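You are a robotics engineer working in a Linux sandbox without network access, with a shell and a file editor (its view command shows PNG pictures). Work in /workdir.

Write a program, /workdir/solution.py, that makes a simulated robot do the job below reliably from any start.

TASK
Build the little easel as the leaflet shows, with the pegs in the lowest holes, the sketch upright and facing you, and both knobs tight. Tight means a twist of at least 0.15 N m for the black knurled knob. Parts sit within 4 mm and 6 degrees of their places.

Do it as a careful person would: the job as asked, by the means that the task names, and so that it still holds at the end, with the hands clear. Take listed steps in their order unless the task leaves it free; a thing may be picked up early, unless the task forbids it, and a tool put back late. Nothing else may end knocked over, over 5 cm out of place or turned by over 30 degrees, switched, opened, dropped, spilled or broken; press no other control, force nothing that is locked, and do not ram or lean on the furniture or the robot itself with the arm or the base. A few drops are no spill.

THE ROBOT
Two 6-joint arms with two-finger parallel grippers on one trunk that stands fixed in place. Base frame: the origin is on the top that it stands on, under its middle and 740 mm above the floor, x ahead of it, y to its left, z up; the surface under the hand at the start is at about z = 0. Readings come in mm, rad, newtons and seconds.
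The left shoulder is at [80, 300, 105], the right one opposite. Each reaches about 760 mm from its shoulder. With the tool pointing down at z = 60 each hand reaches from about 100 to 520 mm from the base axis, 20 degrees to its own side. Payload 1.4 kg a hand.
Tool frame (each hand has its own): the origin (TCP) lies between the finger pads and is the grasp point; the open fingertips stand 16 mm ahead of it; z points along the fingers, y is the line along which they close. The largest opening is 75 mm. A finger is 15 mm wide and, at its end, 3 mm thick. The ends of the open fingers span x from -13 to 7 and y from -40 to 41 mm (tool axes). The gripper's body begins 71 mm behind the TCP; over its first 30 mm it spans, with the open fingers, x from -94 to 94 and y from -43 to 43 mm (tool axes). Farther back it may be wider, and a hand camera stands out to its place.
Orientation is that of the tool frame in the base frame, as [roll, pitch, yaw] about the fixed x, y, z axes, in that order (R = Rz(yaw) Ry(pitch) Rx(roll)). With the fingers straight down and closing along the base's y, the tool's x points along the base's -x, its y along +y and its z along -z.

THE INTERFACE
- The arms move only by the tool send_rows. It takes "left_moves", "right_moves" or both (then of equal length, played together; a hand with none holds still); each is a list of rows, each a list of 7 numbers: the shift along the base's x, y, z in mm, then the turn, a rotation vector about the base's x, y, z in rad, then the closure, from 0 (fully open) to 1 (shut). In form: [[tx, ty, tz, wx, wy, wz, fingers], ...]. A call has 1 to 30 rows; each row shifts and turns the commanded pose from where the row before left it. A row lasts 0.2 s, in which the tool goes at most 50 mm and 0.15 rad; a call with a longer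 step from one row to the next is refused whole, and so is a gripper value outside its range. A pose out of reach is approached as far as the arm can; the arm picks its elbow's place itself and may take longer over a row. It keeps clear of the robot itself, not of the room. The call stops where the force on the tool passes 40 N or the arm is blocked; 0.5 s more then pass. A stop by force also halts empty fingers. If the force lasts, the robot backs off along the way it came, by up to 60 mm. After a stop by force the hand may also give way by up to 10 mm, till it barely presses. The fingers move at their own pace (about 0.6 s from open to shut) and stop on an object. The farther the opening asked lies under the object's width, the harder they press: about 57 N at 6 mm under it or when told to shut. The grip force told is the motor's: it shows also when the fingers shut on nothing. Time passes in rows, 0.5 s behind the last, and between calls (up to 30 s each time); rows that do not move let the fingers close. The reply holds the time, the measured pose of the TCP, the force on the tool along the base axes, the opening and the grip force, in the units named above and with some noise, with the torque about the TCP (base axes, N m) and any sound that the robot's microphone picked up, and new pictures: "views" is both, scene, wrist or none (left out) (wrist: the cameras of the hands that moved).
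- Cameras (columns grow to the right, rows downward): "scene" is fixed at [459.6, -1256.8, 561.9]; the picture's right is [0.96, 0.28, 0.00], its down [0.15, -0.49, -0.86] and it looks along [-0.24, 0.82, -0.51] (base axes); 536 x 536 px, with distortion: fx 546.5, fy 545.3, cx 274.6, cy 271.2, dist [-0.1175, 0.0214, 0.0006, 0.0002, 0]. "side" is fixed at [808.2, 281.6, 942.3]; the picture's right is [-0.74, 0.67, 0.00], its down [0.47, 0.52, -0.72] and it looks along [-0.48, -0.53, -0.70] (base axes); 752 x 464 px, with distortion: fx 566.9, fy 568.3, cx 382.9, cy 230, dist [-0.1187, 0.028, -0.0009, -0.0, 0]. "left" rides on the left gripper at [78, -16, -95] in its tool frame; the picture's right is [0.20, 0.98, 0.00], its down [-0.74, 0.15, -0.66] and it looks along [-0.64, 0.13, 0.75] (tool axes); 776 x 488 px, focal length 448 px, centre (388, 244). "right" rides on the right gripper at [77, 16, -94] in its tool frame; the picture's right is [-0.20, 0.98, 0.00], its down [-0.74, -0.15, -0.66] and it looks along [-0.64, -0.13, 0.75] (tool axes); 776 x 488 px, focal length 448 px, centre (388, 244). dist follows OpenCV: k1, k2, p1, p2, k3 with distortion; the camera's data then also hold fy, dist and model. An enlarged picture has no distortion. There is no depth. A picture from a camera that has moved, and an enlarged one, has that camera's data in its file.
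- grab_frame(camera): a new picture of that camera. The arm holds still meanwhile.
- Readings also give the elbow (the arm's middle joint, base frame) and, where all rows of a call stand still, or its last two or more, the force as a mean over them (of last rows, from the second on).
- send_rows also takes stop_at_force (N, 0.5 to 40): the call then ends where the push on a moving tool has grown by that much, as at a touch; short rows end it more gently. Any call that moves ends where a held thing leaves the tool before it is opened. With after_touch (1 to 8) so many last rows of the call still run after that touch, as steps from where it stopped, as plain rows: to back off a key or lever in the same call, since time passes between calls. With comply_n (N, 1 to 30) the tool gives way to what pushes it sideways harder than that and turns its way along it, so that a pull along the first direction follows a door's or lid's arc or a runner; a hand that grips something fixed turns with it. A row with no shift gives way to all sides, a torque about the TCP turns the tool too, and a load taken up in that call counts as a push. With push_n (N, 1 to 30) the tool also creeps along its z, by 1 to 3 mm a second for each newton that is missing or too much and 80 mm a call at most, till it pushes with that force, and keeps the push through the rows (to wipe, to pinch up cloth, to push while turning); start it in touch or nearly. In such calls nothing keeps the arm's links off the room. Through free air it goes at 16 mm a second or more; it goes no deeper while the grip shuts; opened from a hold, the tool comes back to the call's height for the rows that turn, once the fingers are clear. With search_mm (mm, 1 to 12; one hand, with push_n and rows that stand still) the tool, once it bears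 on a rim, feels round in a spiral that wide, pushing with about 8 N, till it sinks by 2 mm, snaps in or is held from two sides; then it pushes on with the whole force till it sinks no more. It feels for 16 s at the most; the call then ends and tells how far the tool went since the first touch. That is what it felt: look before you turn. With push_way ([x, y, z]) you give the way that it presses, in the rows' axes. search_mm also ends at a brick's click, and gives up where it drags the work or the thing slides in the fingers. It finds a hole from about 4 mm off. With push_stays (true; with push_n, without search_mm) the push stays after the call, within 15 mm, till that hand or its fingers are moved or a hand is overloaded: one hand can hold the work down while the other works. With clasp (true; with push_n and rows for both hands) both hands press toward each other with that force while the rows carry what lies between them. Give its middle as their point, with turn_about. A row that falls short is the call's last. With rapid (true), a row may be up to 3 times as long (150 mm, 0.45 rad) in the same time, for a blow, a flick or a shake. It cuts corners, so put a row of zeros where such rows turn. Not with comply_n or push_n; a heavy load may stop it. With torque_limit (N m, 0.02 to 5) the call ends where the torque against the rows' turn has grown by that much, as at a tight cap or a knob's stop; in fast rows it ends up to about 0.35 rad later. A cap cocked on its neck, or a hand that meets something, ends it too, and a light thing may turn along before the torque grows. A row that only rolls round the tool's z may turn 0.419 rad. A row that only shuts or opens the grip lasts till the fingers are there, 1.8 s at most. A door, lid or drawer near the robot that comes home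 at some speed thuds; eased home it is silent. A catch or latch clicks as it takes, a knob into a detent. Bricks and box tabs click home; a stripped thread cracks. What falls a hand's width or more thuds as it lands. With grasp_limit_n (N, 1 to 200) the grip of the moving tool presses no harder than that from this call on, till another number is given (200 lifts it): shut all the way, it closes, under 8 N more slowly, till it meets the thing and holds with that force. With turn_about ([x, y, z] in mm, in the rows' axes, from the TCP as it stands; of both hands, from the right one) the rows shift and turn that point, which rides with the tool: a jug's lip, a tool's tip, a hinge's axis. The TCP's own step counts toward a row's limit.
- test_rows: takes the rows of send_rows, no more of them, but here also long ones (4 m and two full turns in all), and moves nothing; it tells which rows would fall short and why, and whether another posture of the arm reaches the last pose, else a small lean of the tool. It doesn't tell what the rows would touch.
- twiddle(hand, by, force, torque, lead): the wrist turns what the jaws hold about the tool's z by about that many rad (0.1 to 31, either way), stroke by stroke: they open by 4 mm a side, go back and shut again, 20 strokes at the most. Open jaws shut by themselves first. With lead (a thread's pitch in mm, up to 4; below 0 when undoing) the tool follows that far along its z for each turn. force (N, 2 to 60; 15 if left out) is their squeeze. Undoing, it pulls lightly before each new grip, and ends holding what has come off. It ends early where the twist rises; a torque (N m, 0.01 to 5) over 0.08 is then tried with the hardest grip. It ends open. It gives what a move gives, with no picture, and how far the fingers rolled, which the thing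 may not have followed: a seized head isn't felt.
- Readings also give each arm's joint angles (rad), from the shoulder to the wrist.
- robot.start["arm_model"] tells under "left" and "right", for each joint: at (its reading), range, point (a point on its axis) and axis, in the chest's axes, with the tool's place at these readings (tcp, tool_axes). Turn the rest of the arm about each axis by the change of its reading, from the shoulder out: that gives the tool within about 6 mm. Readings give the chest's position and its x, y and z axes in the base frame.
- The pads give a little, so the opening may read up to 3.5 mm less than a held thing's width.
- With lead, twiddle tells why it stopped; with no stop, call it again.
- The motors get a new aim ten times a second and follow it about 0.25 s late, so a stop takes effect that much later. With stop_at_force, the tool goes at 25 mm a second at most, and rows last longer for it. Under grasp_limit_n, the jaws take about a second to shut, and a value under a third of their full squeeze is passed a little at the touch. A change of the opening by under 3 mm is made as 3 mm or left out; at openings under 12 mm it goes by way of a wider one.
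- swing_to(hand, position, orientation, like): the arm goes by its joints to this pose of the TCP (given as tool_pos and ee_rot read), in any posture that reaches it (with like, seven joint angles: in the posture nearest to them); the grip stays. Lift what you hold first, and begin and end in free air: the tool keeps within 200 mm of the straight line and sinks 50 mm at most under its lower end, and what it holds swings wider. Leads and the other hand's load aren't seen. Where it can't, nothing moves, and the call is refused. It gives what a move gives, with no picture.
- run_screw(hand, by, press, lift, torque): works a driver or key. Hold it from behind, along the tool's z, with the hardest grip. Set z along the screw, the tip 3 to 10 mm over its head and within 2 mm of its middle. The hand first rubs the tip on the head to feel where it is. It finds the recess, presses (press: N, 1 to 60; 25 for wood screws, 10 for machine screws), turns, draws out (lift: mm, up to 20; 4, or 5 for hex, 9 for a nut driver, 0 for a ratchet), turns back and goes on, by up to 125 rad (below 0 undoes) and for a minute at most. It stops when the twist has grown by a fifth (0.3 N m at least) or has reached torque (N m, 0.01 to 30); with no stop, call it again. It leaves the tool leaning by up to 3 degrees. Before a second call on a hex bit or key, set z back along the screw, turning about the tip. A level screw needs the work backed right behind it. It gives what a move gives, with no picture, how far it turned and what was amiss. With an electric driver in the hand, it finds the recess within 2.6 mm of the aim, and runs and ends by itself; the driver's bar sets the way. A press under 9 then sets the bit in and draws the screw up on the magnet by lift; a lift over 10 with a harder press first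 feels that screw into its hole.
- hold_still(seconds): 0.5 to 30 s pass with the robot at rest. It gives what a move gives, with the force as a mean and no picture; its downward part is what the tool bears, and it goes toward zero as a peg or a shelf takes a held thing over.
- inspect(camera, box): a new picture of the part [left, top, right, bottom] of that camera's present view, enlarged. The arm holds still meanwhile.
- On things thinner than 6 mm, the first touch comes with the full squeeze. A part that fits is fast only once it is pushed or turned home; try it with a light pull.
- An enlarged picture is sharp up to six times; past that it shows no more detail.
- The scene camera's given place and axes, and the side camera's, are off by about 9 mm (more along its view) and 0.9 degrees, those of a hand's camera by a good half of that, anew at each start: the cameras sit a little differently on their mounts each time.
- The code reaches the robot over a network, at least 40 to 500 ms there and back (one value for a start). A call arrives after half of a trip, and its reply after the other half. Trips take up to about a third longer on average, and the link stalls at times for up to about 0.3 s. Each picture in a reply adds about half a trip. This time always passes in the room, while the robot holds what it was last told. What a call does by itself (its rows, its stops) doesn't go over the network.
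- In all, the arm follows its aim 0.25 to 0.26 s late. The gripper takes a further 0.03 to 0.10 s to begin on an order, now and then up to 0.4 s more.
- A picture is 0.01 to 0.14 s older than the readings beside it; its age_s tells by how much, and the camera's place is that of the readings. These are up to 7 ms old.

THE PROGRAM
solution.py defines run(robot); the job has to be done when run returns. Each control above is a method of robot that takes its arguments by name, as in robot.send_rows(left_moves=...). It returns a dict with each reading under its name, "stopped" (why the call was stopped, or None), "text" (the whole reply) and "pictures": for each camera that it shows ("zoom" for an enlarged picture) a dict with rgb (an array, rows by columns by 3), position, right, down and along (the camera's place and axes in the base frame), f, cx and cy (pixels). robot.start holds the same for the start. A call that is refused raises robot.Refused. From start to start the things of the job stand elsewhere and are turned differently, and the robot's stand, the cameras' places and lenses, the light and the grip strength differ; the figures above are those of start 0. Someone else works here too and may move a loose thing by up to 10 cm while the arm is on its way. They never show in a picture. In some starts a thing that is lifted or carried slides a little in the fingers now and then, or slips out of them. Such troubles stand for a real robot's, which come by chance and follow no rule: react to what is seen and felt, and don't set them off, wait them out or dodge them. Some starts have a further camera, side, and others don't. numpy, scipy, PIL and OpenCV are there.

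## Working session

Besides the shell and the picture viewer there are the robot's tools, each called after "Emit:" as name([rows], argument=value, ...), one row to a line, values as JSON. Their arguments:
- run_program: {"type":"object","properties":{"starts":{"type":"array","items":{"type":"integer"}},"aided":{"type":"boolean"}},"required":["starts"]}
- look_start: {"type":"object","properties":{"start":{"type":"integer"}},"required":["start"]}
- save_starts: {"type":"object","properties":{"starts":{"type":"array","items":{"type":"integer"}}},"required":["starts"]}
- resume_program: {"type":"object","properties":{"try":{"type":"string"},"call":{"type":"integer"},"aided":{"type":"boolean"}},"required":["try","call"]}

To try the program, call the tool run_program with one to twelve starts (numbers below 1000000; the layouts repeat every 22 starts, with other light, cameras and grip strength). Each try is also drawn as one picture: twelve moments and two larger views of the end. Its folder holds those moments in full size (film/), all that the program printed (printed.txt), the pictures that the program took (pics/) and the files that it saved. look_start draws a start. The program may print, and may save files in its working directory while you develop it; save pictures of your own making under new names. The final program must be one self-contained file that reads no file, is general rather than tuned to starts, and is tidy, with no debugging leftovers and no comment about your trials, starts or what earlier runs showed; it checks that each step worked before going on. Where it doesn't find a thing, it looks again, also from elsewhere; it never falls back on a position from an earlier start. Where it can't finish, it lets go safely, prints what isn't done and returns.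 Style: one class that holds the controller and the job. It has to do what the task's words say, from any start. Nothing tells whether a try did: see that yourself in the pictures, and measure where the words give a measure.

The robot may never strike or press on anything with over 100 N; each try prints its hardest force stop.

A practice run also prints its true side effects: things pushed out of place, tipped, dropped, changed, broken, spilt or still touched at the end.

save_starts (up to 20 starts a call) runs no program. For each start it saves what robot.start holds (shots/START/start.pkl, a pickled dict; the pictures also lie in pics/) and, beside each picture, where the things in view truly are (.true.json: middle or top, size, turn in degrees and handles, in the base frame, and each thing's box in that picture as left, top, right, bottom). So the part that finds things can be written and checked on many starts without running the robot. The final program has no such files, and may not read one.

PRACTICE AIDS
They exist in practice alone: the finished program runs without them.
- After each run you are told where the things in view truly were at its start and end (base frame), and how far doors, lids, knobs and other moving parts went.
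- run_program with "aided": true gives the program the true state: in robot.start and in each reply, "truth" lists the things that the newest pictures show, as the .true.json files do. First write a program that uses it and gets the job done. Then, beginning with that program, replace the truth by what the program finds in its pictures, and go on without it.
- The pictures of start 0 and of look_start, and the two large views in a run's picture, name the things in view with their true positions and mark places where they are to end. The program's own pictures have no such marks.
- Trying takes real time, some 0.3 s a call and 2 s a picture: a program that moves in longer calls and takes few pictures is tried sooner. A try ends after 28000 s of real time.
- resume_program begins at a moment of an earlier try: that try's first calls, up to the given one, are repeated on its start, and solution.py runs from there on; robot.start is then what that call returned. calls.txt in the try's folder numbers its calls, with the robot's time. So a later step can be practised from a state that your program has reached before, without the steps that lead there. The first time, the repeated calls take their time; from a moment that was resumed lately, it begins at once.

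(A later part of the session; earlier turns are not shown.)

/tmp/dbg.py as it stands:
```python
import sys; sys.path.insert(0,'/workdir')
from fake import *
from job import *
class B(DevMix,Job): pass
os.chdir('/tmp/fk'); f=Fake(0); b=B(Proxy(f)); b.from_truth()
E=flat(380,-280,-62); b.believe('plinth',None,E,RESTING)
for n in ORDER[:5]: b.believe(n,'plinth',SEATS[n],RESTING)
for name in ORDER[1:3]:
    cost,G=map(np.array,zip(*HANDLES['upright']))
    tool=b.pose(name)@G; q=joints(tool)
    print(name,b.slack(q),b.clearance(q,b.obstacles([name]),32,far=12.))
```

```bash
cd /workdir && cat core.py
```

```text
from things import *


class Setback(Exception):
    """A step did not go as it should."""


class Core:
    def __init__(self, robot):
        self.robot = robot
        self.random = np.random.default_rng(1)
        self.closure = 0.0
        self.note(robot.start)
        self.aim = self.reading
        names = PARTS + ["scene", "side", "right", "zero", "flex", "play"]
        self.slot = {name: slice(6 * i, 6 * i + 6) for i, name in enumerate(names)}
        self.cover = np.zeros((6 * len(names),) * 2)
        self.parent, self.local = {"hand": None}, {}
        pictures = robot.start["pictures"]
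        self.mount = inv(self.reading) @ camera_pose(pictures["right"])
        self.believe("zero", None, np.zeros(6), np.radians([1.5] * 3 + [2.2] * 3))
        self.believe("flex", None, FLEX.copy(), np.radians([0.01, 0.06, 0.08, 0.25, 0.25, 0.3]))
        self.believe("play", None, np.zeros(6), PLAY)
        self.believe("right", "hand", self.mount, spread(5, 0.6))
        self.lens = {name: {key: value for key, value in picture.items() if key != "rgb"} | {"size": picture["rgb"].shape}
                     for name, picture in pictures.items()}
        self.fixed = [name for name in ("scene", "side") if name in pictures]
        for name in self.fixed:
            self.believe(name, None, camera_pose(pictures[name]), spread([8, 8, 14], 0.9))
        self.walls = list(ROBOT)

    # ------------------------------------------------------------ what is where
    # One Kalman filter holds the arm's errors, the cameras' places and every part's pose on its parent.

    def note(self, reply):
        self.reading = frame(reply["right_tool_pos"], Rotation.from_euler("xyz", reply["right_ee_rot"]).as_matrix())
        self.width = max(reply["right_gripper_width"], 0.0)
        return reply

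    def believe(self, name, parent, value, doubt):
        """Starts an estimate afresh."""
        slot = self.slot[name]
        self.parent[name], self.local[name] = parent, value
        self.cover[slot, :] = self.cover[:, slot] = 0
        self.cover[slot, slot] = np.diag(doubt ** 2)

    def loosen(self, name, share=1.0):
        """Adds to a thing's doubt a share of how it may have moved unnoticed: slipped, been pushed or settled."""
        parent, T = self.parent[name], self.local[name]
        if parent == "hand":
            A = adjoint(inv(T)) * spread([4, 0.3, 4], [0.8, 6, 0.8])
        elif parent is None:
            A = adjoint(inv(T) @ frame(self.outline(name).mean(0))) * spread([10, 10, 0.2], [0.1, 0.1, 5])
        else:
            A = np.diag(spread([1, 1, 1 if kind(name) == "upright" else 4], 2))
        self.cover[self.slot[name], self.slot[name]] += share ** 2 * A @ A.T

    def bend(self, q):
        """By how much the joints truly stand beyond their readings."""
        return self.local["zero"] + self.local["play"] + self.local["flex"] * burden(q)

    def angles(self):
        q = joints(self.reading)
        return q + self.bend(q)

    def track(self, name):
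        """A thing's pose in the room, and how it changes with the filter's state."""
        T, J = np.eye(4), np.zeros((6, len(self.cover)))
        if name is None:
            return T, J
        if name == "hand":
            q = self.angles()
            F = chain(q)
            near = inv(F[6]) @ F[:6]
            axes = near[np.arange(6), :3, AXES]
            J[:, self.slot["zero"]] = J[:, self.slot["play"]] = np.c_[cross(near[:, :3, 3], axes), axes].T
            J[:, self.slot["flex"]] = J[:, self.slot["zero"]] * burden(q)
            return F[6], J
        T, J = self.track(self.parent[name])
        J = adjoint(inv(self.local[name])) @ J
        J[:, self.slot[name]] += np.eye(6)
        return T @ self.local[name], J

    def pose(self, name):
        return self.track(name)[0]

    def relation(self, base, name):
        (A, JA), (B, JB) = self.track(base), self.track(name)
        T = inv(A) @ B
        return T, JB - adjoint(inv(T)) @ JA

    def attach(self, name, parent, alike=np.eye(4)):
        """From now on the thing rides with this parent; alike turns its axes in a way that its shape does not show."""
        A = np.eye(len(self.cover))
        T, J = self.relation(parent, name)
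        self.parent[name], self.local[name], A[self.slot[name]] = parent, T @ alike, adjoint(inv(alike)) @ J
        self.cover = A @ self.cover @ A.T

    def absorb(self, base, name, pose, info, pull=np.zeros(6)):
        """Takes in a measured pose of one thing seen from another."""
        applied = np.zeros(len(self.cover))
        for _ in range(3):
            T, H = self.relation(base, name)
            gain = self.cover @ H.T @ np.linalg.inv(np.eye(6) + info @ H @ self.cover @ H.T)
            step = gain @ (info @ (untwist(inv(T) @ pose) + H @ applied) + pull) - applied
            applied += step
            for key, value in self.local.items():
                change = step[self.slot[key]]
                self.local[key] = value + change if value.ndim == 1 else value @ twist(change)
        self.cover = self.cover - gain @ info @ H @ self.cover
        self.cover = (self.cover + self.cover.T) / 2

    def shake(self, before):
        """After a move, the joints' small play no longer is what it was."""
        turned = np.degrees(np.abs(joints(before) - joints(self.reading)))
        keep = np.exp(-np.minimum(turned, 0.5) / 3 - turned / 20)
        slot = self.slot["play"]
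        self.local["play"] = keep * self.local["play"]
        self.cover[slot, :] *= keep[:, None]
        self.cover[:, slot] *= keep
        self.cover[slot, slot] += np.diag((1 - keep ** 2) * PLAY ** 2)

    def known(self):
        return [name for name in PARTS if name in self.local]

    def rides(self, name, carrier):
        return name is not None and (name == carrier or self.rides(self.parent[name], carrier))

    def load(self, carrier="hand"):
        return [name for name in self.known() if self.rides(name, carrier)]

    def outline(self, name):
        return apply(self.pose(name), WIRES[kind(name)])

    # ------------------------------------------------------------ seeing

    def screens(self, camera, name):
        """The solids that may hide a thing from a camera, in the camera's frame."""
        F, eye = chain(self.angles()), inv(self.pose(camera))
        bodies = [(SHAPES[kind(n)]["solids"], self.pose(n)) for n in self.known() if n != name]
        bodies += [([planes], F[link] @ shift(y=side * self.width / 2)) for link, side, planes, _ in ARM[2 * (camera == "right"):]]
        return [planes for solids, T in bodies for planes in moved(solids, eye @ T)]

    def picture(self, camera, points=None):
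        """A view from that camera, enlarged round these points of the room where that shows more."""
        lens = self.lens[camera]
        size = np.array(lens["size"][1::-1], float)
        zoom = 1.0
        if points is not None:
            seen = apply(inv(self.pose(camera)), points)
            ray = (seen[:, :2] / np.maximum(seen[:, 2:], 1)).clip(-1, 1)
            ray *= 1 + (lens["dist"][0] if lens.get("dist") is not None else 0) * (ray ** 2).sum(1, keepdims=True)
            uv = (ray * lens["f"] + [lens["cx"], lens["cy"]]).clip(0, size)
            zoom = min(6.0, (size / (np.ptp(uv, axis=0) + 0.05 * lens["f"])).min(), seen[:, 2].mean() / lens["f"] / 0.2)
        if zoom < 1.3:
            picture = self.robot.grab_frame(camera=camera)["pictures"][camera]
        else:
            half = size / zoom / 2
            middle = np.clip((uv.min(0) + uv.max(0)) / 2, half, size - half)
            window = [int(round(value)) for value in np.r_[middle - half, middle + half]]
            picture = self.robot.inspect(camera=camera, box=window)["pictures"]["zoom"]
        view = make_view(picture) | {"camera": camera}
        if camera == "right":
            self.reading = view["pose"] @ inv(self.mount)
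        return view

    def match(self, view, name, model=None):
        """Fits a thing to a view from where it is believed to be."""
        T, H = self.relation(view["camera"], name)
        cover = 1.5 * H @ self.cover @ H.T + np.diag(spread(0.2, 0.06) ** 2)
        return fit(view, model or SHAPES[kind(name)], T, cover, [] if model else self.screens(view["camera"], name))

    def accept(self, view, name, found):
        flaws, ray = np.diag(spread(0.15, 0.1) ** 2), inv(found["pose"])[:3, 3]
        flaws[:3, :3] += np.outer(ray, ray) * (0.2 / np.ptp(WIRES.get(kind(name), 100 * np.eye(3)), axis=0).max()) ** 2
        soften = np.linalg.inv(np.eye(6) + found["info"] @ flaws)
        self.absorb(view["camera"], name, found["pose"], soften @ found["info"], soften @ found["pull"])

    def study(self, view, names):
        """Refines the named things from a view. Gives for each True (seen), False (missed) or None (hidden)."""
        verdict = {}
        for name in names:
            found, cover = self.match(view, name), self.cover.copy()
            if found["pieces"] >= 10 and name != "holder" and (found["share"] < 0.8 or found["odds"] > 4):
                self.loosen(name)
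                wider = self.match(view, name)
                if wider["pieces"] >= 14 and wider["share"] > max(0.7, found["share"] + (-0.02 if found["odds"] > 4 else 0.12)):
                    found = wider
                    self.log("   wider", name)
                else:
                    self.cover = cover
            self.trace(view, name, found)
            verdict[name] = None if found["pieces"] < 10 else bool(found["share"] > 0.55 and found["odds"] < 5.5)
            if verdict[name]:
                self.accept(view, name, found)
        return verdict

    def look(self, names, camera="right", points=None):
        return self.study(self.picture(camera, points), names)

    def see_fingers(self, view):
        found = self.match(view, "hand", finger_outline(self.width))
        if found["share"] > 0.7:
            self.accept(view, "hand", found)

    # ------------------------------------------------------------ keeping clear

    def obstacles(self, skip=(), placed=None):
        """What the arm must keep clear of: (solids, lowest corner, highest corner) in the room's frame."""
        poses = {name: self.pose(name) for name in self.known() if not self.rides(name, "hand")} | (placed or {})
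        bodies = [(moved(SHAPES[kind(name)]["solids"], T), apply(T, WIRES[kind(name)]))
                  for name, T in poses.items() if name not in skip]
        bodies += [([hull(points)], points) for points in self.walls]
        return [(solids, points.min(0), points.max(0)) for solids, points in bodies]

    def slack(self, q):
        """How far in degrees the joints, and their readings, are from the nearest limit."""
        zero = self.local["zero"]
        return np.degrees(np.minimum(q - LIMITS[0] - zero.clip(0), LIMITS[1] - q + zero.clip(None, 0)).min(-1))

    def clearance(self, q, obstacles, width, carried=np.zeros((0, 3)), far=40.0):
        """For each set of joint angles, how near the arm and what it carries come to anything, in mm."""
        F = chain(np.atleast_2d(q))
        clouds = [(link, points + Y * side * width / 2) for link, side, _, points in ARM] + [(6, carried)]
        cloud = np.concatenate([points @ F[:, link, :3, :3].transpose(0, 2, 1) + F[:, link, None, :3, 3]
                                for link, points in clouds], axis=1)
        room = np.minimum(cloud[..., 2], far)
        x, y, z = np.ascontiguousarray(cloud.reshape(-1, 3).T)
        for solids, low, high in obstacles:
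            near = np.flatnonzero(np.abs(y - (low[1] + high[1]) / 2) < (high[1] - low[1]) / 2 + far)
            for values, i in ((z, 2), (x, 0)):
                near = near[np.abs(values[near] - (low[i] + high[i]) / 2) < (high[i] - low[i]) / 2 + far]
            for planes in solids if len(near) else ():
                distance = (planes[:, :3] @ cloud.reshape(-1, 3)[near].T - planes[:, 3:]).max(0)
                room.flat[near] = np.minimum(room.flat[near], distance)
        return room.min(1)

    def strain(self, poses, obstacles=None, width=0.0, cost=0.0):
        """A cost for each row of tool poses, which grows near joint limits and obstacles; inf where one is impossible."""
        q = joints(poses)
        free = self.slack(q).min(-1)
        cost = cost + np.where(free > 2.5, 0.12 * np.clip(14 - free, 0, None), np.inf)
        if obstacles is not None:
            room = np.full(len(cost), 12.0)
            for angles, opening in zip(q.transpose(1, 0, 2), np.broadcast_to(width, q.shape[1])):
                index = np.flatnonzero(np.isfinite(cost) & (room > 1.5))
                for part in np.array_split(index, len(index) // 60 + 1) if len(index) else ():
                    room[part] = np.minimum(room[part], self.clearance(angles[part], obstacles, opening, far=12.0))
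            cost = cost + np.where(room > 1.5, 5 / room.clip(1), np.inf)
        return cost

    def carried(self):
        return np.concatenate([np.zeros((0, 3))] + [apply(self.relation("hand", name)[0], WIRES[kind(name)])
                                                    for name in self.load()])

    def route(self, goal, margin):
        """Joint angles that lead to the goal's and keep clear of everything."""
        obstacles, carried = self.obstacles(), self.carried()
        width = max(self.width, 75 * (1 - self.closure))
        ends = np.array([self.angles(), goal])
        room = self.clearance(ends, obstacles, width, carried)
        lever = np.array([420, 400, 330, 230, 180, 110])

        def spare(q):
            away = np.linalg.norm((q[:, None] - ends) * lever, axis=2)
            needed = np.minimum(margin, (np.minimum(room - 1.5, 0.75 * room) + 0.12 * away).min(1))
            return self.clearance(q, obstacles, width, carried) - needed

        def extend(a, b):
            """How far toward b the way from a is free."""
            q = np.linspace(a, b, int(np.linalg.norm((b - a) * lever) / 16) + 2)
            for first in range(1, len(q), 12):
                blocked = np.flatnonzero(spare(q[first:first + 12]) < 0)
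                if len(blocked):
                    return q[max(first + blocked[0] - 2, 0)]
            return b

        T = chain(ends)[:, 6]
        targets = [joints(shift(z=up) @ T[end] @ shift(z=-back)) for up, back in ((40, 0), (0, 45), (70, 45)) for end in (0, 1)]
        trees, path = [[[ends[0]]], [[ends[1]]]], list(ends) if (extend(*ends) == goal).all() else None
        for attempt in range(0 if path else 500):
            lift = self.random.normal(size=6) * [0.5, 0.7, 0.7, 1, 0.7, 1] - [0, 0.7, 0.7, 0.7, 0, 0]
            target = ends[0] + self.random.uniform() * (goal - ends[0]) + min(0.2 + attempt / 100, 0.8) * lift
            target = np.clip(targets[attempt] if attempt < len(targets) else target, LIMITS[0] + 0.1, LIMITS[1] - 0.1)
            for tree in (trees[attempt % 2], trees[1 - attempt % 2]):
                branch = min(tree, key=lambda branch: np.linalg.norm((branch[-1] - target) * lever))
                target = extend(branch[-1], target)
                tree.append(branch + [target])
            if (trees[0][-1][-1] == trees[1][-1][-1]).all():
                path = trees[0][-1] + trees[1][-1][-2::-1]
                break
        if not path:
            raise Setback("the arm finds no free way")
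        for attempt in range(30 if len(path) > 2 else 0):
            length = np.r_[0, np.linalg.norm(np.diff(path, axis=0) * lever, axis=1).cumsum()]
            places = length[np.sort(self.random.choice(len(path), 2, False))] if attempt % 3 else np.sort(self.random.uniform(0, length[-1], 2))
            a, b = np.array([np.interp(places, length, column) for column in np.transpose(path)]).T
            if np.linalg.norm((b - a) * lever) < np.ptp(places) - 8 and (extend(a, b) == b).all():
                path = [q for q, at in zip(path, length) if at < places[0]] + [a, b] + [q for q, at in zip(path, length) if at > places[1]]
        return path

    def viewpoint(self, points, distance=220.0, toward=Z, scatter=0.45, skip=()):
        """A pose of the tool from which its camera sees these points well, from about that direction."""
        count, middle = 2500, (points.min(0) + points.max(0)) / 2
        back = unit(toward) + scatter * self.random.normal(size=(count, 3))
        back /= np.linalg.norm(back, axis=1)[:, None]
        right = cross(self.random.normal(size=(count, 3)), back)
        right /= np.linalg.norm(right, axis=1)[:, None]
        C = np.tile(np.eye(4), (count, 1, 1))
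        stretch = self.random.uniform(0.85, 1.5, count)
        C[:, :3] = np.stack([right, cross(right, back), -back, middle + back * distance * stretch[:, None]], axis=2)
        C = C @ turn(X, -9)
        q = joints(C @ inv(self.local["right"]))
        cost = (np.abs(q - self.angles()) @ [1.5, 1, 1, 0.7, 0.7, 0.5] * 0.12 + 2.5 * (1 - back @ unit(toward))
                + 0.8 * np.abs(np.log(stretch)) + np.where(self.slack(q) > 6, 0, np.inf))
        best = np.argsort(cost)[:60]
        best = best[np.isfinite(cost[best])]
        if len(best):
            best = best[self.clearance(q[best], self.obstacles(), self.width, self.carried()) > 35][:20]
        if not len(best):
            raise Setback("the hand finds no place to look from")
        screens = [planes for solids, _, _ in self.obstacles(skip) for planes in solids]
        hidden = [behind(points[::len(points) // 60 + 1], C[i, :3, 3], screens, 1.0).mean() for i in best]
        return chain(q[best[np.argmin(cost[best] + 2 * np.array(hidden))]])[6]

    # ------------------------------------------------------------ moving
    # self.aim is what the tool's pose would read if nothing held the arm back.

    def as_read(self, T):
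        """What the tool's pose reads when it truly is this one."""
        q = joints(T)
        return chain(q - self.bend(q))[6]

    def send(self, poses, pace, rest=2, **options):
        """Moves the aim through these poses, by no more than the pace in mm a row."""
        rows, before = [], self.reading
        for pose in poses:
            step = np.r_[pose[:3, 3] - self.aim[:3, 3], rotvec(pose @ inv(self.aim))]
            count = int(max(np.linalg.norm(step[:3]) / pace, np.linalg.norm(step[3:]) / min(0.14, pace / 150))) + 1
            rows += [[*map(float, step / count), self.closure]] * count
            self.aim = pose
        rows += [[0.0] * 6 + [self.closure]] * rest
        for first in range(0, len(rows), 30):
            reply = self.note(self.robot.send_rows(right_moves=rows[first:first + 30], **options))
            if reply["stopped"]:
                self.aim = self.reading
                break
        self.shake(before)
        return reply

    def travel(self, T, margin=22.0):
        """Goes to a pose by a free way."""
        nodes = self.route(joints(T), margin)
        q = np.concatenate([np.linspace(a, b, 10) for a, b in zip(nodes, nodes[1:])])
        F = chain(q)[:, 6]
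        length = np.r_[0, np.cumsum([max(np.multiply(gap(A, B), (1, 6))) for A, B in zip(F, F[1:])])]
        share = np.linspace(0, 1, int(length[-1] / (26 if self.load() else 36)) + 3)[1:]
        places = length[-1] * (share - np.sin(2 * np.pi * share) / 14)
        poses = [self.as_read(T) for T in chain(np.array([np.interp(places, length, column) for column in q.T]).T)[:, 6]]
        self.aim = self.reading
        stopped = self.send(poses, 48)["stopped"]
        if stopped:
            raise Setback(f"the arm was stopped on its way: {stopped}")

    def follow(self, poses, pace=15.0, **options):
        """Aims through these poses, whatever the tool may touch."""
        return self.send([self.as_read(T) for T in poses], pace, **options)

    def go(self, T, pace=15.0):
        """Goes straight to a pose from where the tool hangs free."""
        self.aim = self.reading
        self.follow([T], pace)

    def settle(self, T, within, tries=2, point=(0, 0, 0)):
        """Corrects till a point of the tool is where it would be in this pose."""
        for _ in range(tries):
            now = self.pose("hand")
            if np.linalg.norm(apply(now, point) - apply(T, point)) < within and gap(now, T)[1] < within:
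                break
            self.go(between(now, T, 0.75))
        self.aim = self.reading

    def relax(self):
        """Takes the aim back to where the tool is held, so that it does not spring away when it lets go."""
        if gap(self.aim, self.reading)[0] > 1.5:
            self.send([self.reading], 8, rest=0)

    def spread_to(self, width):
        """Sets the opening in mm that the fingers take during the next move."""
        self.closure = float(np.clip(1 - width / 75, 0, 1))

    def grip(self, width, force=200):
        """Opens or shuts to a width in mm, with no more than a force in N."""
        self.spread_to(width)
        self.send([], 1, rest=1, grasp_limit_n=force)
        return self.width
```

```bash
cd /workdir && cat job.py
```

```text
from core import *

RESTING = spread([2.0, 2.0, 0.3], [0.1, 0.1, 2.0])


class Job(Core):
    # ------------------------------------------------------------ planning

    def mounted(self, name):
        return self.parent.get(name) == "plinth"

    def seat(self, name):
        """Where a part belongs, going by the parts that carry it."""
        number = name.split()[-1]
        if kind(name) in ("peg", "knob", "sketch"):
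            carrier = "ledge" if name == "sketch" else f"upright {number}"
            return self.pose(carrier) @ inv(SEATS[carrier]) @ SEATS[name]
        if name in ("ledge", "clamp", "rail"):
            level = np.clip(self.pose(name)[2, 3], SEATS[name][2, 3], 225)
            a, b = (apply(self.local[f"upright {i}"], level * Z) for i in (1, 2))
            return self.pose("plinth") @ flat(*(a + b)[:2] / 2, np.degrees(np.arctan2(a[0] - b[0], b[1] - a[1]))) @ SEATS[name]
        return self.pose("plinth") @ SEATS[name]

    def options(self, name):
        """A part's grasps in all its alike turns, with their costs."""
        cost, G = map(np.array, zip(*GRASPS[kind(name)]))
        return np.repeat(cost[:, None], len(alike(name)), axis=1), alike(name) @ G[:, None]

    def pick_strain(self, name, T, G, cost, obstacles):
        """The cost of each grasp for taking a part from this pose, or for putting it there."""
        tool, width = (T @ G).reshape(-1, 4, 4), WIDTHS[kind(name)] + 14
        cost = cost.ravel() + np.where((tool[:, 2, 2] < -0.3) & (np.abs(tool[:, 2, 1]) < 0.3), 0, np.inf)
        poses = np.stack([tool, tool @ shift(z=-45), shift(z=40) @ tool], axis=1)
        if obstacles is not None:
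            screens = [planes for solids, _, _ in obstacles for planes in solids]
            top = apply(T, WIRES[kind(name)]).mean(0) + 12 * Z
            cost += sum(4 * behind((poses[:, i] @ MOUNT)[:, :3, 3], top, screens, -8) for i in (0, 1))
        return self.strain(poses, obstacles, width, cost).reshape(G.shape[:-2])

    def seat_strain(self, name, G, cost, plinth):
        """The cost of each grasp for bringing a part to its seat, with the plinth at this pose."""
        placed = {"plinth": plinth} | {other: plinth @ SEATS[other] for other in ORDER[:ORDER.index(name)]}
        seat, lead, width = plinth @ SEATS[name], LEADS[kind(name)], WIDTHS[kind(name)]
        tool = G.reshape(-1, 4, 4)
        poses = np.stack([seat @ tool, seat @ shift(z=lead.entry + lead.clear + 14) @ tool, seat @ tool @ shift(z=-30)], axis=1)
        return self.strain(poses, self.obstacles([name], placed), width + 8, cost.ravel()).reshape(cost.shape)

    def floor_room(self, name, poses):
        """For each pose of a part, how near it comes to other things on the table, or to the table's edge."""
        others = [self.outline(other) for other in self.known() if not self.rides(other, name)]
        points = np.concatenate(others + [skin(corners(-50, 50, -100, 100, 0, 5) + STAND, 15)])
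        local = np.einsum("nji,nmj->nmi", poses[:, :3, :3], points[points[:, 2] < 32] - poses[:, None, :3, 3])
        low, high = WIRES[kind(name)].min(0), WIRES[kind(name)].max(0)
        room = (np.abs(local - (low + high) / 2) - (high - low) / 2).max(2).min(1)
        forward = (inv(self.pose("holder")) @ poses)[:, 0] @ np.c_[corners(*np.c_[low, high].ravel()), np.ones(8)].T
        return np.minimum(room, (380 if name == "plinth" else 330) - forward.max(1))

    def plan(self, name):
        """How to take a part: the grasp, and its alike turn for the seat or else a spot where to take it anew."""
        T, (cost, G) = self.pose(name), self.options(name)
        obstacles = self.obstacles([name])
        picks = self.pick_strain(name, T, G, cost, obstacles)
        seats = self.seat_strain(name, G, 0 * cost, self.pose("plinth"))
        way = np.abs(joints(T @ G)[:, :, None] - joints(self.pose("plinth") @ SEATS[name] @ G)[:, None]).sum(-1)
        total = picks[:, :, None] + seats[:, None] + 0.15 * way
        if np.isfinite(total.min()):
            i, a, b = np.unravel_index(total.argmin(), total.shape)
            return G[i, a], G[i, a] @ inv(G[i, b]), None
        first, second = ([i for i in np.argsort(c, axis=None)[:24] if np.isfinite(c.flat[i])] for c in (picks, seats + cost))
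        if not first or not second:
            raise Setback(f"no grasp on the {name} suits")
        first, second = ((G.reshape(-1, 4, 4)[index], c.flat[index]) for index, c in ((first, picks), (second, seats + cost)))
        if kind(name) == "brace":
            first = first[0], first[1] + 3 * (first[0][:, :3, 1] @ second[0][0, :3, 1] < 0)
        lying = shift(-T[0, 3], -T[1, 3], -self.outline(name)[:, 2].min()) @ T
        spots = np.array([flat(*STAND[:2], pan) @ flat(reach, 0, yaw) @ lying
                          for reach in range(220, 441, 30) for pan in range(-70, 61, 8) for yaw in range(0, 360, 15)])
        spots = spots[(inv(self.pose("holder")) @ spots)[:, 0, 3] > 0]
        room = self.floor_room(name, spots)
        spots, rough = spots[room > 25], 40 / room[room > 25]
        rough += (np.linalg.norm(spots[:, :2, 3] - T[:2, 3], axis=1) + np.linalg.norm(spots[:, :2, 3] - self.pose("plinth")[:2, 3], axis=1)) / 400
        base = rough + sum(self.pick_strain(name, spots[:, None] @ g, np.eye(4)[None, None].repeat(len(spots), 0).repeat(len(g), 1),
                                            np.tile(c, (len(spots), 1)), None).min(1) for g, c in (first, second))
        best = np.inf, None, None
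        for i in np.argsort(base)[:25]:
            if base[i] < best[0] - 1:
                down, up = (self.pick_strain(name, spots[i], g, c, obstacles) for g, c in (first, second))
                best = min(best, (rough[i] + down.min() + up.min(), first[0][down.argmin()], spots[i]), key=lambda item: item[0])
        if best[1] is None:
            raise Setback(f"there is no spot to take the {name} anew")
        return best[1], np.eye(4), best[2]

    # ------------------------------------------------------------ taking and leaving

    def company(self, name, T=None):
        """A part, after the big things near it that help to place it in a picture."""
        at = (self.pose(name) if T is None else T)[:3, 3]
        near = [other for other in ("plinth", "holder", "upright 1", "upright 2", "ledge")
                if other != name and np.linalg.norm(self.outline(other) - at, axis=1).min() < 130]
        return near + [name]

    def reach(self, name, G, spare=14):
        """Brings the open fingers round a part."""
        width, goal = WIDTHS[kind(name)], self.pose(name) @ G
        if gap(self.pose("hand"), goal)[0] < 45 and self.pose("hand")[:3, 1] @ goal[:3, 1] > 0.98:
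            self.aim = self.reading
            self.follow([between(self.pose("hand"), goal, share) for share in np.linspace(0.1, 1, 10)])
            self.look(self.company(name))
        else:
            self.withdraw()
            self.spread_to(width + spare)
            self.travel(shift(z=15) @ goal @ shift(z=-45))
            if self.look(self.company(name))[name] is False:
                raise Setback(f"the {name} is not where it was")
            self.go(self.pose(name) @ G @ shift(z=-22))
            self.look(self.company(name))
            if spare < 10:
                self.settle(self.pose(name) @ G @ shift(z=-12), 0.9, 4)
            self.go(self.pose(name) @ G, 8)
        self.settle(self.pose(name) @ G, 1.3)

    def shut(self, name):
        if not -4.5 < self.grip(0, 25 if name == "trough" else 200) - WIDTHS[kind(name)] < 2:
            raise Setback(f"the fingers missed the {name}")

    def take(self, name, G, turned):
        """Takes a part, which then lies between the pads, and lifts it."""
        self.reach(name, G)
        self.shut(name)
        self.attach(name, "hand")
        A = adjoint(G) * spread([0.5, 2, 0.5], [1.5, 1, 1.5])
        self.cover[self.slot[name], self.slot[name]] += A @ A.T
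        A = adjoint(inv(G))
        self.absorb("hand", name, inv(G), A.T @ np.diag(spread([30, 0.3, 30], [0.5, 30, 0.5]) ** -2) @ A)
        self.attach(name, "hand", turned)
        self.go(shift(z=40) @ self.pose("hand"), 10)

    def holding(self, name, T):
        """The tool's pose that has the held part at this pose."""
        return T @ inv(self.local[name])

    def check_hold(self, name, slip):
        """Allows for a slip of the held part."""
        if self.width < WIDTHS[kind(name)] - 4.5:
            raise Setback(f"the {name} has slipped out")
        self.loosen(name, slip)

    def let_go(self, name):
        self.relax()
        self.grip(WIDTHS[kind(name)] + 10)

    def withdraw(self):
        """Draws the open fingers back if they are near anything."""
        if self.clearance(self.angles(), self.obstacles(), self.width)[0] < 9:
            self.go(self.pose("hand") @ shift(z=-35))

    def put_down(self, name, spot):
        self.travel(self.holding(name, shift(z=25) @ spot))
        self.check_hold(name, 0.25)
        self.look(self.company(name))
        self.go(self.holding(name, shift(z=3) @ spot))
        self.settle(self.holding(name, shift(z=3) @ spot), 1.5, 1)
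        self.follow([self.holding(name, shift(z=-2) @ spot)], 3)
        T = self.pose(name)
        self.let_go(name)
        self.believe(name, None, shift(*(T - spot)[:2, 3]) @ spot, RESTING)
        self.look(self.company(name))

    def fetch(self, name):
        """Gets a part into the hand so that it can be brought to its seat."""
        for _ in range(3):
            G, turned, spot = self.plan(name)
            self.take(name, G, turned)
            if spot is None:
                return
            self.put_down(name, spot)
        raise Setback(f"the {name} cannot be taken as its seat needs")

    # ------------------------------------------------------------ fitting

    def off_seat(self, name):
        d = untwist(inv(self.seat(name)) @ self.pose(name))
        return np.r_[d[:3], np.degrees(d[3:])]

    def look_at_seat(self, name, all_round=False, slip=0.05):
        """Looks at the held part and at where it goes, with the hand's camera or with all."""
        top = self.seat(name) @ shift(z=np.clip(self.off_seat(name)[2], 0, LEADS[kind(name)].entry))
        points = np.r_[apply(top, corners(-30, 30, -30, 30, -50, 30)), self.outline(name)]
        self.check_hold(name, slip)
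        names = self.company(name, top)
        self.look(names)
        for camera in self.fixed if all_round else ():
            self.look(names, camera, points)

    def hover(self, name, pose):
        """Brings the held part to a pose, seen from its seat, by what the cameras show."""
        tip = self.local[name][:3, 3]
        self.go(self.holding(name, self.seat(name) @ pose), 10)
        for number in range(3):
            self.settle(self.holding(name, self.seat(name) @ pose), 1.0, 2, tip)
            self.look_at_seat(name, number == 0)
            miss = (inv(self.seat(name)) @ self.pose(name) - pose)[:3, 3]
            self.log("hover", name, miss)
            if np.linalg.norm(miss * [1, 1, 0.6]) < 1.5:
                break
        self.settle(self.holding(name, self.seat(name) @ pose), 1.0, 1, tip)

    def lead(self, name, way, pace):
        """Moves the held part along a way like that of lead_in, and allows for what its touch may have shifted."""
        seat = self.seat(name)
        self.follow([pressing(self.holding(name, seat @ pose), apply(seat @ pose, point), -seat[:3, 2], depth)
                     for pose, depth, point in way], pace)
        self.loosen("plinth", 0.15)
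        for other in self.load("plinth"):
            self.loosen(other, 0.4 if kind(other) == "upright" else 0.1)

    def push_home(self, name):
        """Pushes a part that has found its way in down to its seat, wiggling it where it sticks."""
        before, stalls = np.inf, 0
        for _ in range(12):
            now = inv(self.seat(name)) @ self.pose(name)
            left = now[2, 3]
            stalls += left > before - 2
            if left < 1.2 + 0.4 * stalls or stalls > 3:
                break
            before, goal = left, frame(now[:3, 3] * max(1 - LEADS[kind(name)].stroke / left, 0))
            wiggle, way = 0.7 * stalls + (kind(name) == "peg"), []
            for share in np.arange(1, 13) / 12:
                aside = wiggle * (share < 1) * np.array([np.cos(4 * np.pi * share), np.sin(4 * np.pi * share)])
                pose = frame(between(now, goal, share)[:3, 3], between(now, goal, min(3 * share, 1))[:3, :3])
                way.append((shift(*aside) @ pose, 2 * (stalls > 0 or pose[2, 3] < 0.5), np.zeros(3)))
            self.relax()
            self.lead(name, way, 6)
            self.look_at_seat(name, kind(name) == "ledge", 0.15)
            self.log("pushed", name, self.off_seat(name))
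        return self.off_seat(name)[2] < 3

    def insert(self, name):
        """Leads the held part into its seat."""
        lead = LEADS[kind(name)]
        ways = [lead_in(name, (x, y)) for x in lead.sides for y in WAYS]
        tools = self.seat(name) @ np.array([[way[0][0], way[-3][0]] for way in ways]) @ inv(self.local[name])
        cost = self.strain(tools, self.obstacles(), self.width)
        if lead.rise:
            cost += [20 * (way[0][2] @ inv(self.local[name])[:3, 2] < 0) for way in ways]
        ways = [ways[i] for i in np.argsort(cost) if cost[i] <= cost.min() + 10]
        self.log("ways", cost)
        above = self.seat(name) @ shift(z=lead.clear + 14) @ ways[0][0][0]
        self.travel(self.holding(name, above))
        self.look_at_seat(name, True, 0.25)
        if lead.clear:
            self.settle(self.holding(name, self.seat(name) @ shift(z=lead.clear + 8) @ ways[0][0][0]), 2, 2, self.local[name][:3, 3])
        for attempt in range(8):
            aside = shift(*self.random.normal(size=2) * min(attempt / 3, 1))
            way = [(aside @ pose, depth, point) for pose, depth, point in ways[attempt % len(ways)]]
            self.hover(name, way[0][0])
            self.lead(name, way[1:], 2.5)
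            self.look_at_seat(name, bool(lead.rise), 0.15)
            self.log("led in", name, self.off_seat(name))
            if self.off_seat(name)[2] < (lead.entry - lead.rise / 2 + way[-1][0][2, 3]) / 2 and self.push_home(name):
                return
            self.relax()
            self.follow([self.holding(name, self.seat(name) @ shift(z=lead.entry + 5))], 6)
        raise Setback(f"the {name} does not go in")

    def release(self, name):
        """Lets go of a part in its seat and sees whether it sits there."""
        self.let_go(name)
        self.believe(name, "plinth", inv(self.pose("plinth")) @ self.seat(name), spread([1, 1, 3], 1.5))
        self.go(self.pose("hand") @ shift(z=-40))
        self.look(self.company(name))
        self.look(self.company(name), "scene", self.outline(name))

    # ------------------------------------------------------------ turning the easel

    def work_pose(self, names, front):
        """Where the plinth is to stand for these parts: at about this angle to the arm, or else facing the robot."""
        now = self.pose("plinth")
        goals = []
        for reach in range(280, 391, 15):
            for pan in range(-32, 60, 4):
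                x, y = (flat(*STAND[:2], pan) @ shift(reach))[:2, 3]
                facing = np.degrees(np.arctan2(-y, -x)) % 360 - 360
                goals += [(abs(reach - 340) / 50 + abs(more) / 8 + np.hypot(x - now[0, 3], y - now[1, 3]) / 100,
                           x, y, more + (pan + front if names else facing)) for more in (-6, 0, 6)]
        goals = np.array(goals)
        poses = np.array([flat(*goal[1:]) for goal in goals])
        cost = goals[:, 0] + 50 / self.floor_room("plinth", poses).clip(0.1)
        best = np.inf, None
        for i in np.argsort(cost)[:40]:
            if cost[i] < best[0] - 2.2 * len(names):
                grasps = [(name, *self.options(name)) for name in names]
                strain = sum(self.seat_strain(name, G, c, poses[i]).min() for name, c, G in grasps)
                best = min(best, (cost[i] + strain, goals[i, 1:]), key=lambda item: item[0])
        if best[1] is None:
            raise Setback("there is no room to turn the easel")
        return best[1]

    def way_to(self, goal):
        """Poses that take the plinth to a place and heading, clear of other things."""
        now = self.pose("plinth")
        start = np.array([*now[:2, 3], goal[2] + wrap(heading(now) - goal[2] - 60) + 60])
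        share, ways = np.linspace(0, 1, 21)[:, None], []
        for attempt in range(40):
            aside = self.random.normal(size=3) * [35, 35, 20] * (attempt > 0)
            way = np.array([flat(*pose) for pose in start + share * (goal - start) + 2 * share * (1 - share) * aside])
            least = (self.floor_room("plinth", way) + 30 * (1 - share[:, 0]) ** 8).min()
            ways.append((0.3 * max(18 - least, 0) + np.abs(aside).sum() / 150, way))
        return min(ways, key=lambda item: item[0])[1]

    def slide(self, goal):
        """Slides the easel, in as many holds as it takes, to a place and heading."""
        for _ in range(5):
            mm, degrees = gap(self.pose("plinth"), flat(*goal))
            if mm < 18 and degrees < 5:
                return
            way = self.way_to(goal)
            names = (["ledge"] if self.mounted("ledge") else [name for name in ORDER[1:3] if self.mounted(name)]) or ["plinth"]
            best = np.inf, None
            for name in names:
                cost, G = map(np.array, zip(*HANDLES[kind(name)]))
                on_plinth, spare = self.relation("plinth", name)[0] @ G, 4.5 if name == "plinth" else 14
                for index in range(0, len(way), 4):
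                    placed = {other: way[index] @ self.relation("plinth", other)[0] for other in self.load("plinth")}
                    tool = way[index] @ on_plinth
                    here = self.strain(np.stack([tool, tool @ shift(z=-40)], axis=1), self.obstacles([name], placed), WIDTHS[kind(name)] + spare)
                    worst = here if index == 0 else np.maximum(worst, here)
                    total = cost + worst + len(way) - index
                    if index:
                        best = min(best, (total.min(), (name, G[total.argmin()], spare, index)), key=lambda item: item[0])
            if best[1] is None:
                raise Setback("the easel cannot be held to turn it")
            name, G, spare, index = best[1]
            self.log("slide", name, index, goal, G[:3, 3])
            self.reach(name, G, spare)
            self.shut(name)
            self.attach("plinth", "hand")
            self.follow([self.holding("plinth", T) for T in way[1:index + 1]], 10)
            lag = inv(self.pose("plinth")) @ way[index]
            self.follow([self.holding("plinth", way[index] @ between(np.eye(4), lag, 0.8))], 8)
            T = self.pose("plinth")
            self.relax()
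            self.grip(WIDTHS[kind(name)] + spare)
            self.believe("plinth", None, flat(*T[:2, 3], heading(T)), spread([5, 5, 0.3], [0.1, 0.1, 3]))
            self.go(self.pose("hand") @ shift(z=-45))
            self.look(["plinth"] + self.company("plinth")[:-1])
        raise Setback("the easel does not come round")

    def step(self, name):
        stage = {"upright 1": (ORDER[1:5], -66), "peg 1": (ORDER[5:], -108)}.get(name)
        if stage:
            self.slide(self.work_pose(*stage))
        self.fetch(name)
        self.insert(name)
        self.release(name)
```

```bash
cd /workdir && cat devk.py fake.py fk2.py dbg.py ov.py replay.py ba.py show.py
```

```text
import sys,os,pickle,signal,time,copy
from core import *
from show import draw
np.set_printoptions(precision=2,suppress=True,linewidth=200)
def watchdog(sec):
    def h(*a): print('WATCHDOG'); raise SystemExit('watchdog')
    signal.signal(signal.SIGALRM,h); signal.alarm(sec)
class Proxy:
    """Counts and logs calls, keeps the newest truth."""
    def __init__(s,robot,n=0):
        s._r=robot; s.start=robot.start; s.Refused=robot.Refused; s.n=n; s.truth={}; s.t0=time.time(); s.time=robot.start.get('time_s',0)
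        s.f=open('log.txt','w'); s.raw=open('raw.pkl','wb'); s.spent={}; s.take(robot.start)
    def take(s,r):
        if r.get('truth'): s.last_truth=r['truth']
    def log(s,*a): print(*a,file=s.f,flush=True)
    def __getattr__(s,name):
        fn=getattr(s._r,name)
        def call(**kw):
            t0=time.time(); r=fn(**kw); s.n+=1; s.take(r); s.time=r.get('time_s',s.time); s.last=r; s.spent[name]=s.spent.get(name,0)+time.time()-t0
            pickle.dump((s.n,name,kw,{k:v for k,v in r.items() if k not in('pictures','truth','text')}),s.raw); s.raw.flush()
            if name=='send_rows':
                for h in ['right']:
                    if h+'_moves' in kw:
                        m=np.array(kw[h+'_moves']); o={k:(np.round(v,2).tolist() if not isinstance(v,(str,bool)) else v) for k,v in kw.items() if 'moves' not in k}
                        s.log(f'#{s.n} t{s.time:.0f} {h[0]} {len(m)}r',m[:,:3].sum(0).round(1),np.degrees(m[:,3:6].sum(0)).round(1),'c%.2f'%m[-1,6],o or '','->',np.array(r[h+'_tool_pos']),'F',np.array(r[h+'_force']),'T',np.array(r[h+'_ft_torque']),'w',r[h+'_gripper_width'],'g',r[h+'_grasp_force'],r['stopped'] or '')
                extra=[l for l in r['text'].split('\n') if not l.startswith(('left_','right_','time_s','chest','left joints','right joints')) and l.strip()]
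                if extra: s.log('   TEXT',' | '.join(extra)[:400])
            else: s.log(f'#{s.n}',name,kw)
            return r
        return call
TRUE={'easel plinth':'plinth','easel upright':'upright','easel brace':'brace','ledge peg':'peg','dust trough':'trough','easel ledge':'ledge','cornfield sketch':'sketch','dark clamp bar':'clamp','easel top rail':'rail','black knurled knob':'knob'}
def centre(k):
    w=WIRES[k]; c=(w.min(0)+w.max(0))/2
    if k=='plinth': c[2]=14
    return c
def true_poses(things):
    out={};cnt={}
    for t in things:
        k=TRUE.get(t['name'])
        if k in(None,'brace','peg'): continue
        c=t['centre']; T=flat(c[0],c[1],t['yaw']-90)
        if k=='upright': T=T@LYING
        else: T=T@shift(-centre(k)[0])
        if k=='sketch': k='holder'
        if k in('upright','knob'): cnt[k]=cnt.get(k,0)+1; k=f'{k} {cnt[k]}'
        out[k]=T
    return out
class DevMix:
    def trace(s,view,name,found):
        T=s.relation(view['camera'],name)[0]; k=kind(name)
        d=untwist(inv(T@frame(centre(k)))@found['pose']@frame(centre(k)))
        s.robot.log(f"   see {view['camera']} {name}: share {found['share']:.2f} n {found['pieces']} odds {found.get('odds',0):.1f} d",d[:3].round(1),np.degrees(d[3:]).round(1))
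        os.makedirs('obs',exist_ok=True)
        if 'im' not in view: view['im']=view['rgb'].copy(); view['id']=f"{s.robot.n:04d}_{view['camera']}"; cv2.imwrite(f"obs/{view['id']}.png",view['rgb'][:,:,::-1])
        H=s.relation(view['camera'],name)[1]
        with open('obs/obs.pkl','ab') as f: pickle.dump(dict(id=view['id'],f=view['f'],centre=view['centre'],pose=view['pose'],name=name,guess=T,cover=H@s.cover@H.T,found=found,parent=s.parent[name],screens=[p.astype('f4') for p in s.screens(view['camera'],name)]),f)
        draw(view,[(SHAPES[k],found['pose'],s.screens(view['camera'],name))],view['im'],(255,0,0) if found['share']>.55 else (255,255,0))
        os.makedirs('ov',exist_ok=True); cv2.imwrite(f"ov/{s.robot.n:04d}_{view['camera']}.jpg",view['im'][:,:,::-1])
    def log(s,*a): s.robot.log(*a)
    def say(s,*a): print(*a); s.robot.log('==',*a)
    def from_truth(s):
        for k,T in true_poses(s.robot.last_truth).items(): s.believe(k,None,T,spread([3,3,.3],[.1,.1,2]))
        for k,T in STOWED.items(): s.believe(k,'holder',T,spread([.5,.5,.2],1.))
    def check(s,names=None):
        """true places in the true plinth's frame, and the estimates' errors there"""
        out=[]; P=s.pose('plinth'); pl=[t for t in s.robot.last_truth if t['name']=='easel plinth']
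        Q=true_poses(pl)['plinth'] if pl else P
        for n in names or s.known():
            k=kind(n); c=apply(s.pose(n),centre(k)); ts=[t for t in s.robot.last_truth if TRUE.get(t['name'])==k]
            if ts:
                t=min(ts,key=lambda t:np.linalg.norm(c-t['centre'])); loc=apply(inv(Q),t['centre'])
                out.append(f"{n} err{(c-t['centre']).round(1)}" if n=='plinth' else f"{n} TRUE{loc.round(1)} err{(apply(inv(P),c)-loc).round(1)} yaw{wrap(t['yaw']-90-heading(Q)):.0f} tilt{t['tilt']}")
        s.say('; '.join(out))
    def save(s,tag):
        d={k:v for k,v in s.__dict__.items() if k!='robot'}
        pickle.dump((s.robot.n,d),open(f'ck_{tag}.pkl','wb')); s.say(f'CK {tag} call {s.robot.n} t {s.robot.time:.0f} real {time.time()-s.robot.t0:.0f} '+' '.join(f'{k[:4]} {v:.0f}' for k,v in s.robot.spent.items()))
    @classmethod
    def restore(cls,robot,path):
        n,d=pickle.load(open(path,'rb')); s=cls.__new__(cls); s.__dict__.update(d); s.robot=Proxy(robot,n); s.note(robot.start); return s

def observations(run):
    out=[];views={}
    with open(f'{run}/obs/obs.pkl','rb') as f:
        while f.peek(1): out.append(pickle.load(f)|{'run':run})
    return out
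def view_of(o):
    C=o['pose']; return make_view(dict(rgb=cv2.imread(f"{o['run']}/obs/{o['id']}.png")[:,:,::-1],f=o['f'],cx=o['centre'][0]+.5,cy=o['centre'][1]+.5,position=C[:3,3],right=C[:3,0],down=C[:3,1],along=C[:3,2]))
"""Kinematics-only stand-in for the robot, to test planning code offline."""
from devk import *
class Fake:
    class Refused(Exception): pass
    def __init__(s,k):
        import json
        s.start=pickle.load(open(f'/workdir/shots/{k}/start.pkl','rb')); th={}
        for c in('scene','side','right','left'):
            f=f'/workdir/shots/{k}/pics/000_{c}.true.json'
            if os.path.exists(f):
                for t in json.load(open(f))['things']: th[t['name'],tuple(t['centre'])]=t
        s.start['truth']=list(th.values()); s.r={k:v for k,v in s.start.items() if k not in('pictures','truth')}; s.r['text']=''
        s.T={h:frame(s.r[h+'_tool_pos'],Rotation.from_euler('xyz',s.r[h+'_ee_rot']).as_matrix()) for h in ['right']}; s.rows=0; s.pics=0
    def send_rows(s,**kw):
        for h in ['right']:
            rows=kw.get(h+'_moves',[]); assert len(rows)<=30
            for r in rows:
                assert np.linalg.norm(r[:3])<=50 and np.linalg.norm(r[3:6])<=.15,r
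                s.T[h]=frame(s.T[h][:3,3]+r[:3],rot(r[3:6])@s.T[h][:3,:3]); s.r[h+'_gripper_width']=75*(1-r[6]); s.rows+=1
            s.r[h+'_tool_pos']=s.T[h][:3,3].round(1).tolist(); s.r[h+'_ee_rot']=Rotation.from_matrix(s.T[h][:3,:3]).as_euler('xyz').tolist()
        return dict(s.r)
    def grab_frame(s,camera,name=None):
        p=dict(s.start['pictures'][camera]); s.pics+=1
        if camera=='right':
            C=s.T[camera]@MOUNT; p.update(position=C[:3,3],right=C[:3,0],down=C[:3,1],along=C[:3,2],rgb=np.full_like(p['rgb'],100))
        return {'pictures':{name or camera:p},'stopped':None,'text':''}
    def inspect(s,camera,box): return s.grab_frame(camera,'zoom')
if __name__=='__main__':
    import solution
    os.makedirs('/tmp/fk',exist_ok=True); os.chdir('/tmp/fk')
    for k in sys.argv[1:]:
        f=Fake(int(k)); t=time.time(); solution.run(f); print('start',k,'rows',f.rows,'pics',f.pics,'cpu %.0f'%(time.time()-t))
"""Offline run with perfect seeing and gripping."""
from fake import *
import job,solution,traceback
job.Job.study=lambda s,view,names:{n:True for n in names}
def shut(s,name): s.grip(WIDTHS[kind(name)])
job.Job.shut=shut
DevMix.check=lambda s,n=None:None
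DevMix.save=lambda s,t:None
os.makedirs('/tmp/fk',exist_ok=True); os.chdir('/tmp/fk')
for k in sys.argv[1:]:
    f=Fake(int(k)); t=time.time()
    try: solution.run(f); r='ok'
    except Setback as e: r=str(e)+' '+str([x.name for x in traceback.extract_tb(e.__traceback__)][2:])
    print('start',k,'rows',f.rows,'pics',f.pics,'cpu %.0f'%(time.time()-t),r,flush=True)
from fake import *
import job,solution,traceback
job.Job.study=lambda s,view,names:{n:True for n in names}
def shut(s,name): s.grip(WIDTHS[kind(name)])
job.Job.shut=shut
DevMix.check=lambda s,n=None:None
DevMix.save=lambda s,t:None
orig=job.Job.route
def route(s,goal,margin):
    try: return orig(s,goal,margin)
    except Setback:
        ends=np.array([s.angles(),goal]); w=max(s.width,75*(1-s.closure))
        print('ends',np.degrees(ends),'slack',s.slack(ends),'room',s.clearance(ends,s.obstacles(),w,s.carried()),w)
        print(chain(ends)[:,6]); print(s.pose('plinth'))
        raise
job.Job.route=route
os.makedirs('/tmp/fk',exist_ok=True); os.chdir('/tmp/fk')
solution.run(Fake(int(sys.argv[1])))
import sys,glob,cv2
from show import grid
run=sys.argv[1]; a,b=int(sys.argv[2]),int(sys.argv[3]); cols=int(sys.argv[4]) if len(sys.argv)>4 else 3
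fs=[f for f in sorted(glob.glob(f'/workdir/runs/{run}/ov/*.jpg')) if a<=int(f.split('/')[-1][:4])<=b]
if len(sys.argv)>5: fs=[f for f in fs if any(k in f.split('/')[-1] for k in sys.argv[5].split(','))]
grid([cv2.imread(f)[:,:,::-1] for f in fs],cols,scale=min(1,1560/776/cols),labels=[f.split('/')[-1][:-4] for f in fs]); print(len(fs))
from devk import *
import json,glob,solution
class Replay:
    class Refused(Exception): pass
    def __init__(s,run,prev=None,call=0):
        s.calls=s.load(run); s.pics=sorted(glob.glob(f'/workdir/runs/{run}/pics/*.json'),key=lambda f:int(f.split('/')[-1].split('_')[0]))
        s.start=[c for c in s.load(prev) if c[0]<=call and 'right_tool_pos' in c[3]][-1][3]
        n=sum(c[1] in('grab_frame','inspect') for c in s.calls); s.pics=s.pics[-n:]
    def load(s,run):
        o=[]
        with open(f'/workdir/runs/{run}/raw.pkl','rb') as f:
            while f.peek(1): o.append(pickle.load(f))
        return o
    def __getattr__(s,name):
        def call(**kw):
            n,nm,_,r=s.calls.pop(0); assert nm==name,(n,nm,name); r=dict(r,text='')
            if name in('grab_frame','inspect'):
                f=s.pics.pop(0); p=json.load(open(f)); p['rgb']=cv2.imread(f[:-4]+'png')[:,:,::-1]; r['pictures']={'zoom' if name=='inspect' else kw['camera']:p}
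            return r
        return call
DevMix.check=lambda s,n=None:None
os.makedirs('/tmp/rp',exist_ok=True); os.chdir('/tmp/rp'); os.system('rm -rf obs')
solution.run(Replay(sys.argv[1],sys.argv[2],int(sys.argv[3])))
from show import *
np.set_printoptions(precision=2,suppress=True,linewidth=200)
def tool(st,h): return frame(st[h+'_tool_pos'],Rotation.from_euler('xyz',st[h+'_ee_rot']).as_matrix())
def shape_ba(make,par,sig,obs,iters=6,gates=(4,3,2,1.5,1,1),refit=True):
    """obs: list of [view,T,doubt(vec),T0,others]"""
    par=np.array(par,float); par0=par.copy(); sig=np.broadcast_to(np.array(sig,float),par.shape); n=len(par)
    for it in range(iters):
        m=make(par); E=np.array(m['edges']); dE=[(np.array(make(par+0.01*np.eye(n)[k])['edges'])-E)/0.01 for k in range(n)]
        H=np.diag(1/sig**2); g=(par0-par)/sig**2; keep=[]; res=[]
        for o in obs:
            v,T,d,T0=o[:4]; others=o[4] if len(o)>4 else ()
            pcs=visible_pieces(v,m,T,others)
            if len(pcs[0])<5: keep.append(None); continue
            gate=gates[min(it,len(gates)-1)]
            st,J=edge_profiles(v,T,pcs,int(3*gate+4)); off,w=edge_peaks(v,st,4)
            like=w*np.exp(-.5*(off/gate)**2); k=like.argmax(1); r=off[np.arange(len(k)),k]; W=like.max(1)
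            a=E[:,0];b=E[:,1]; t=((pcs[0][:,None]-a)*(b-a)).sum(2)/((b-a)**2).sum(1); t=t.clip(0,1)
            D=np.linalg.norm(a+t[...,None]*(b-a)-pcs[0][:,None],axis=2); e=D.argmin(1); t=t[np.arange(len(e)),e]; ok=D.min(1)<1e-3
            Jp=np.array([((dE[k][e,0]*(1-t[:,None])+dE[k][e,1]*t[:,None])*J[:,:3]).sum(1)*ok for k in range(n)]).T
            Pi=np.diag(1/d**2); Hxx=(J.T*W)@J+Pi; gx=J.T@(W*r)-Pi@untwist(inv(T0)@T); Hxp=(J.T*W)@Jp
            H+=(Jp.T*W)@Jp-Hxp.T@np.linalg.solve(Hxx,Hxp); g+=Jp.T@(W*r)-Hxp.T@np.linalg.solve(Hxx,gx); keep.append((Hxx,gx,Hxp)); res+=list(r[W>.2])
        dp=np.linalg.solve(H,g); par+=dp
        for o,k in zip(obs,keep):
            if k: o[1]=o[1]@twist(np.linalg.solve(k[0],k[1]-k[2]@dp))
    print('rms',np.std(res),len(res)); print('par',par); print('sd ',np.sqrt(np.diag(np.linalg.inv(H))))
    return par
import pickle,sys,cv2,numpy as np
def load(run): return pickle.load(open(f'/workdir/runs/{run}/rec.pkl','rb'))
def grid(ims,cols,out='/workdir/m.png',scale=1,labels=None):
    h=max(i.shape[0] for i in ims); w=max(i.shape[1] for i in ims)
    M=np.zeros(((len(ims)+cols-1)//cols*h,cols*w,3),np.uint8)
    for k,i in enumerate(ims):
        M[k//cols*h:k//cols*h+i.shape[0],k%cols*w:k%cols*w+i.shape[1]]=i
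        cv2.putText(M,str(labels[k] if labels else k),(k%cols*w+5,k//cols*h+22),0,0.7,(255,0,0),2)
    if scale!=1: M=cv2.resize(M,None,fx=scale,fy=scale,interpolation=cv2.INTER_AREA if scale<1 else cv2.INTER_CUBIC)
    cv2.imwrite(out,M[:,:,::-1])
from geo import *
def draw(view,items,im=None,col=(255,0,0),k=1):
    if im is None: im=cv2.resize(view['rgb'],None,fx=k,fy=k,interpolation=cv2.INTER_CUBIC)
    for it in items:
        model,T=it[:2]; others=it[2] if len(it)>2 else ()
        m,h,_=visible_pieces(view,model,T,others)
        for a,b in zip(pixels(view,apply(T,m-h*.5)),pixels(view,apply(T,m+h*.5))):
            cv2.line(im,tuple((((a+.5)*k-.5)*16).round().astype(int)),tuple((((b+.5)*k-.5)*16).round().astype(int)),col,1,cv2.LINE_AA,4)
    return im
def rectify(view,T,x0,x1,y0,y1,z,k=5):
    xs=np.arange(x0,x1,1/k);ys=np.arange(y0,y1,1/k)
    G=np.stack(np.broadcast_arrays(xs[:,None],ys[None,:],z),-1)
    uv=pixels(view,apply(T,G)).astype(np.float32)
    return cv2.remap(view['rgb'],uv,None,cv2.INTER_CUBIC)
```

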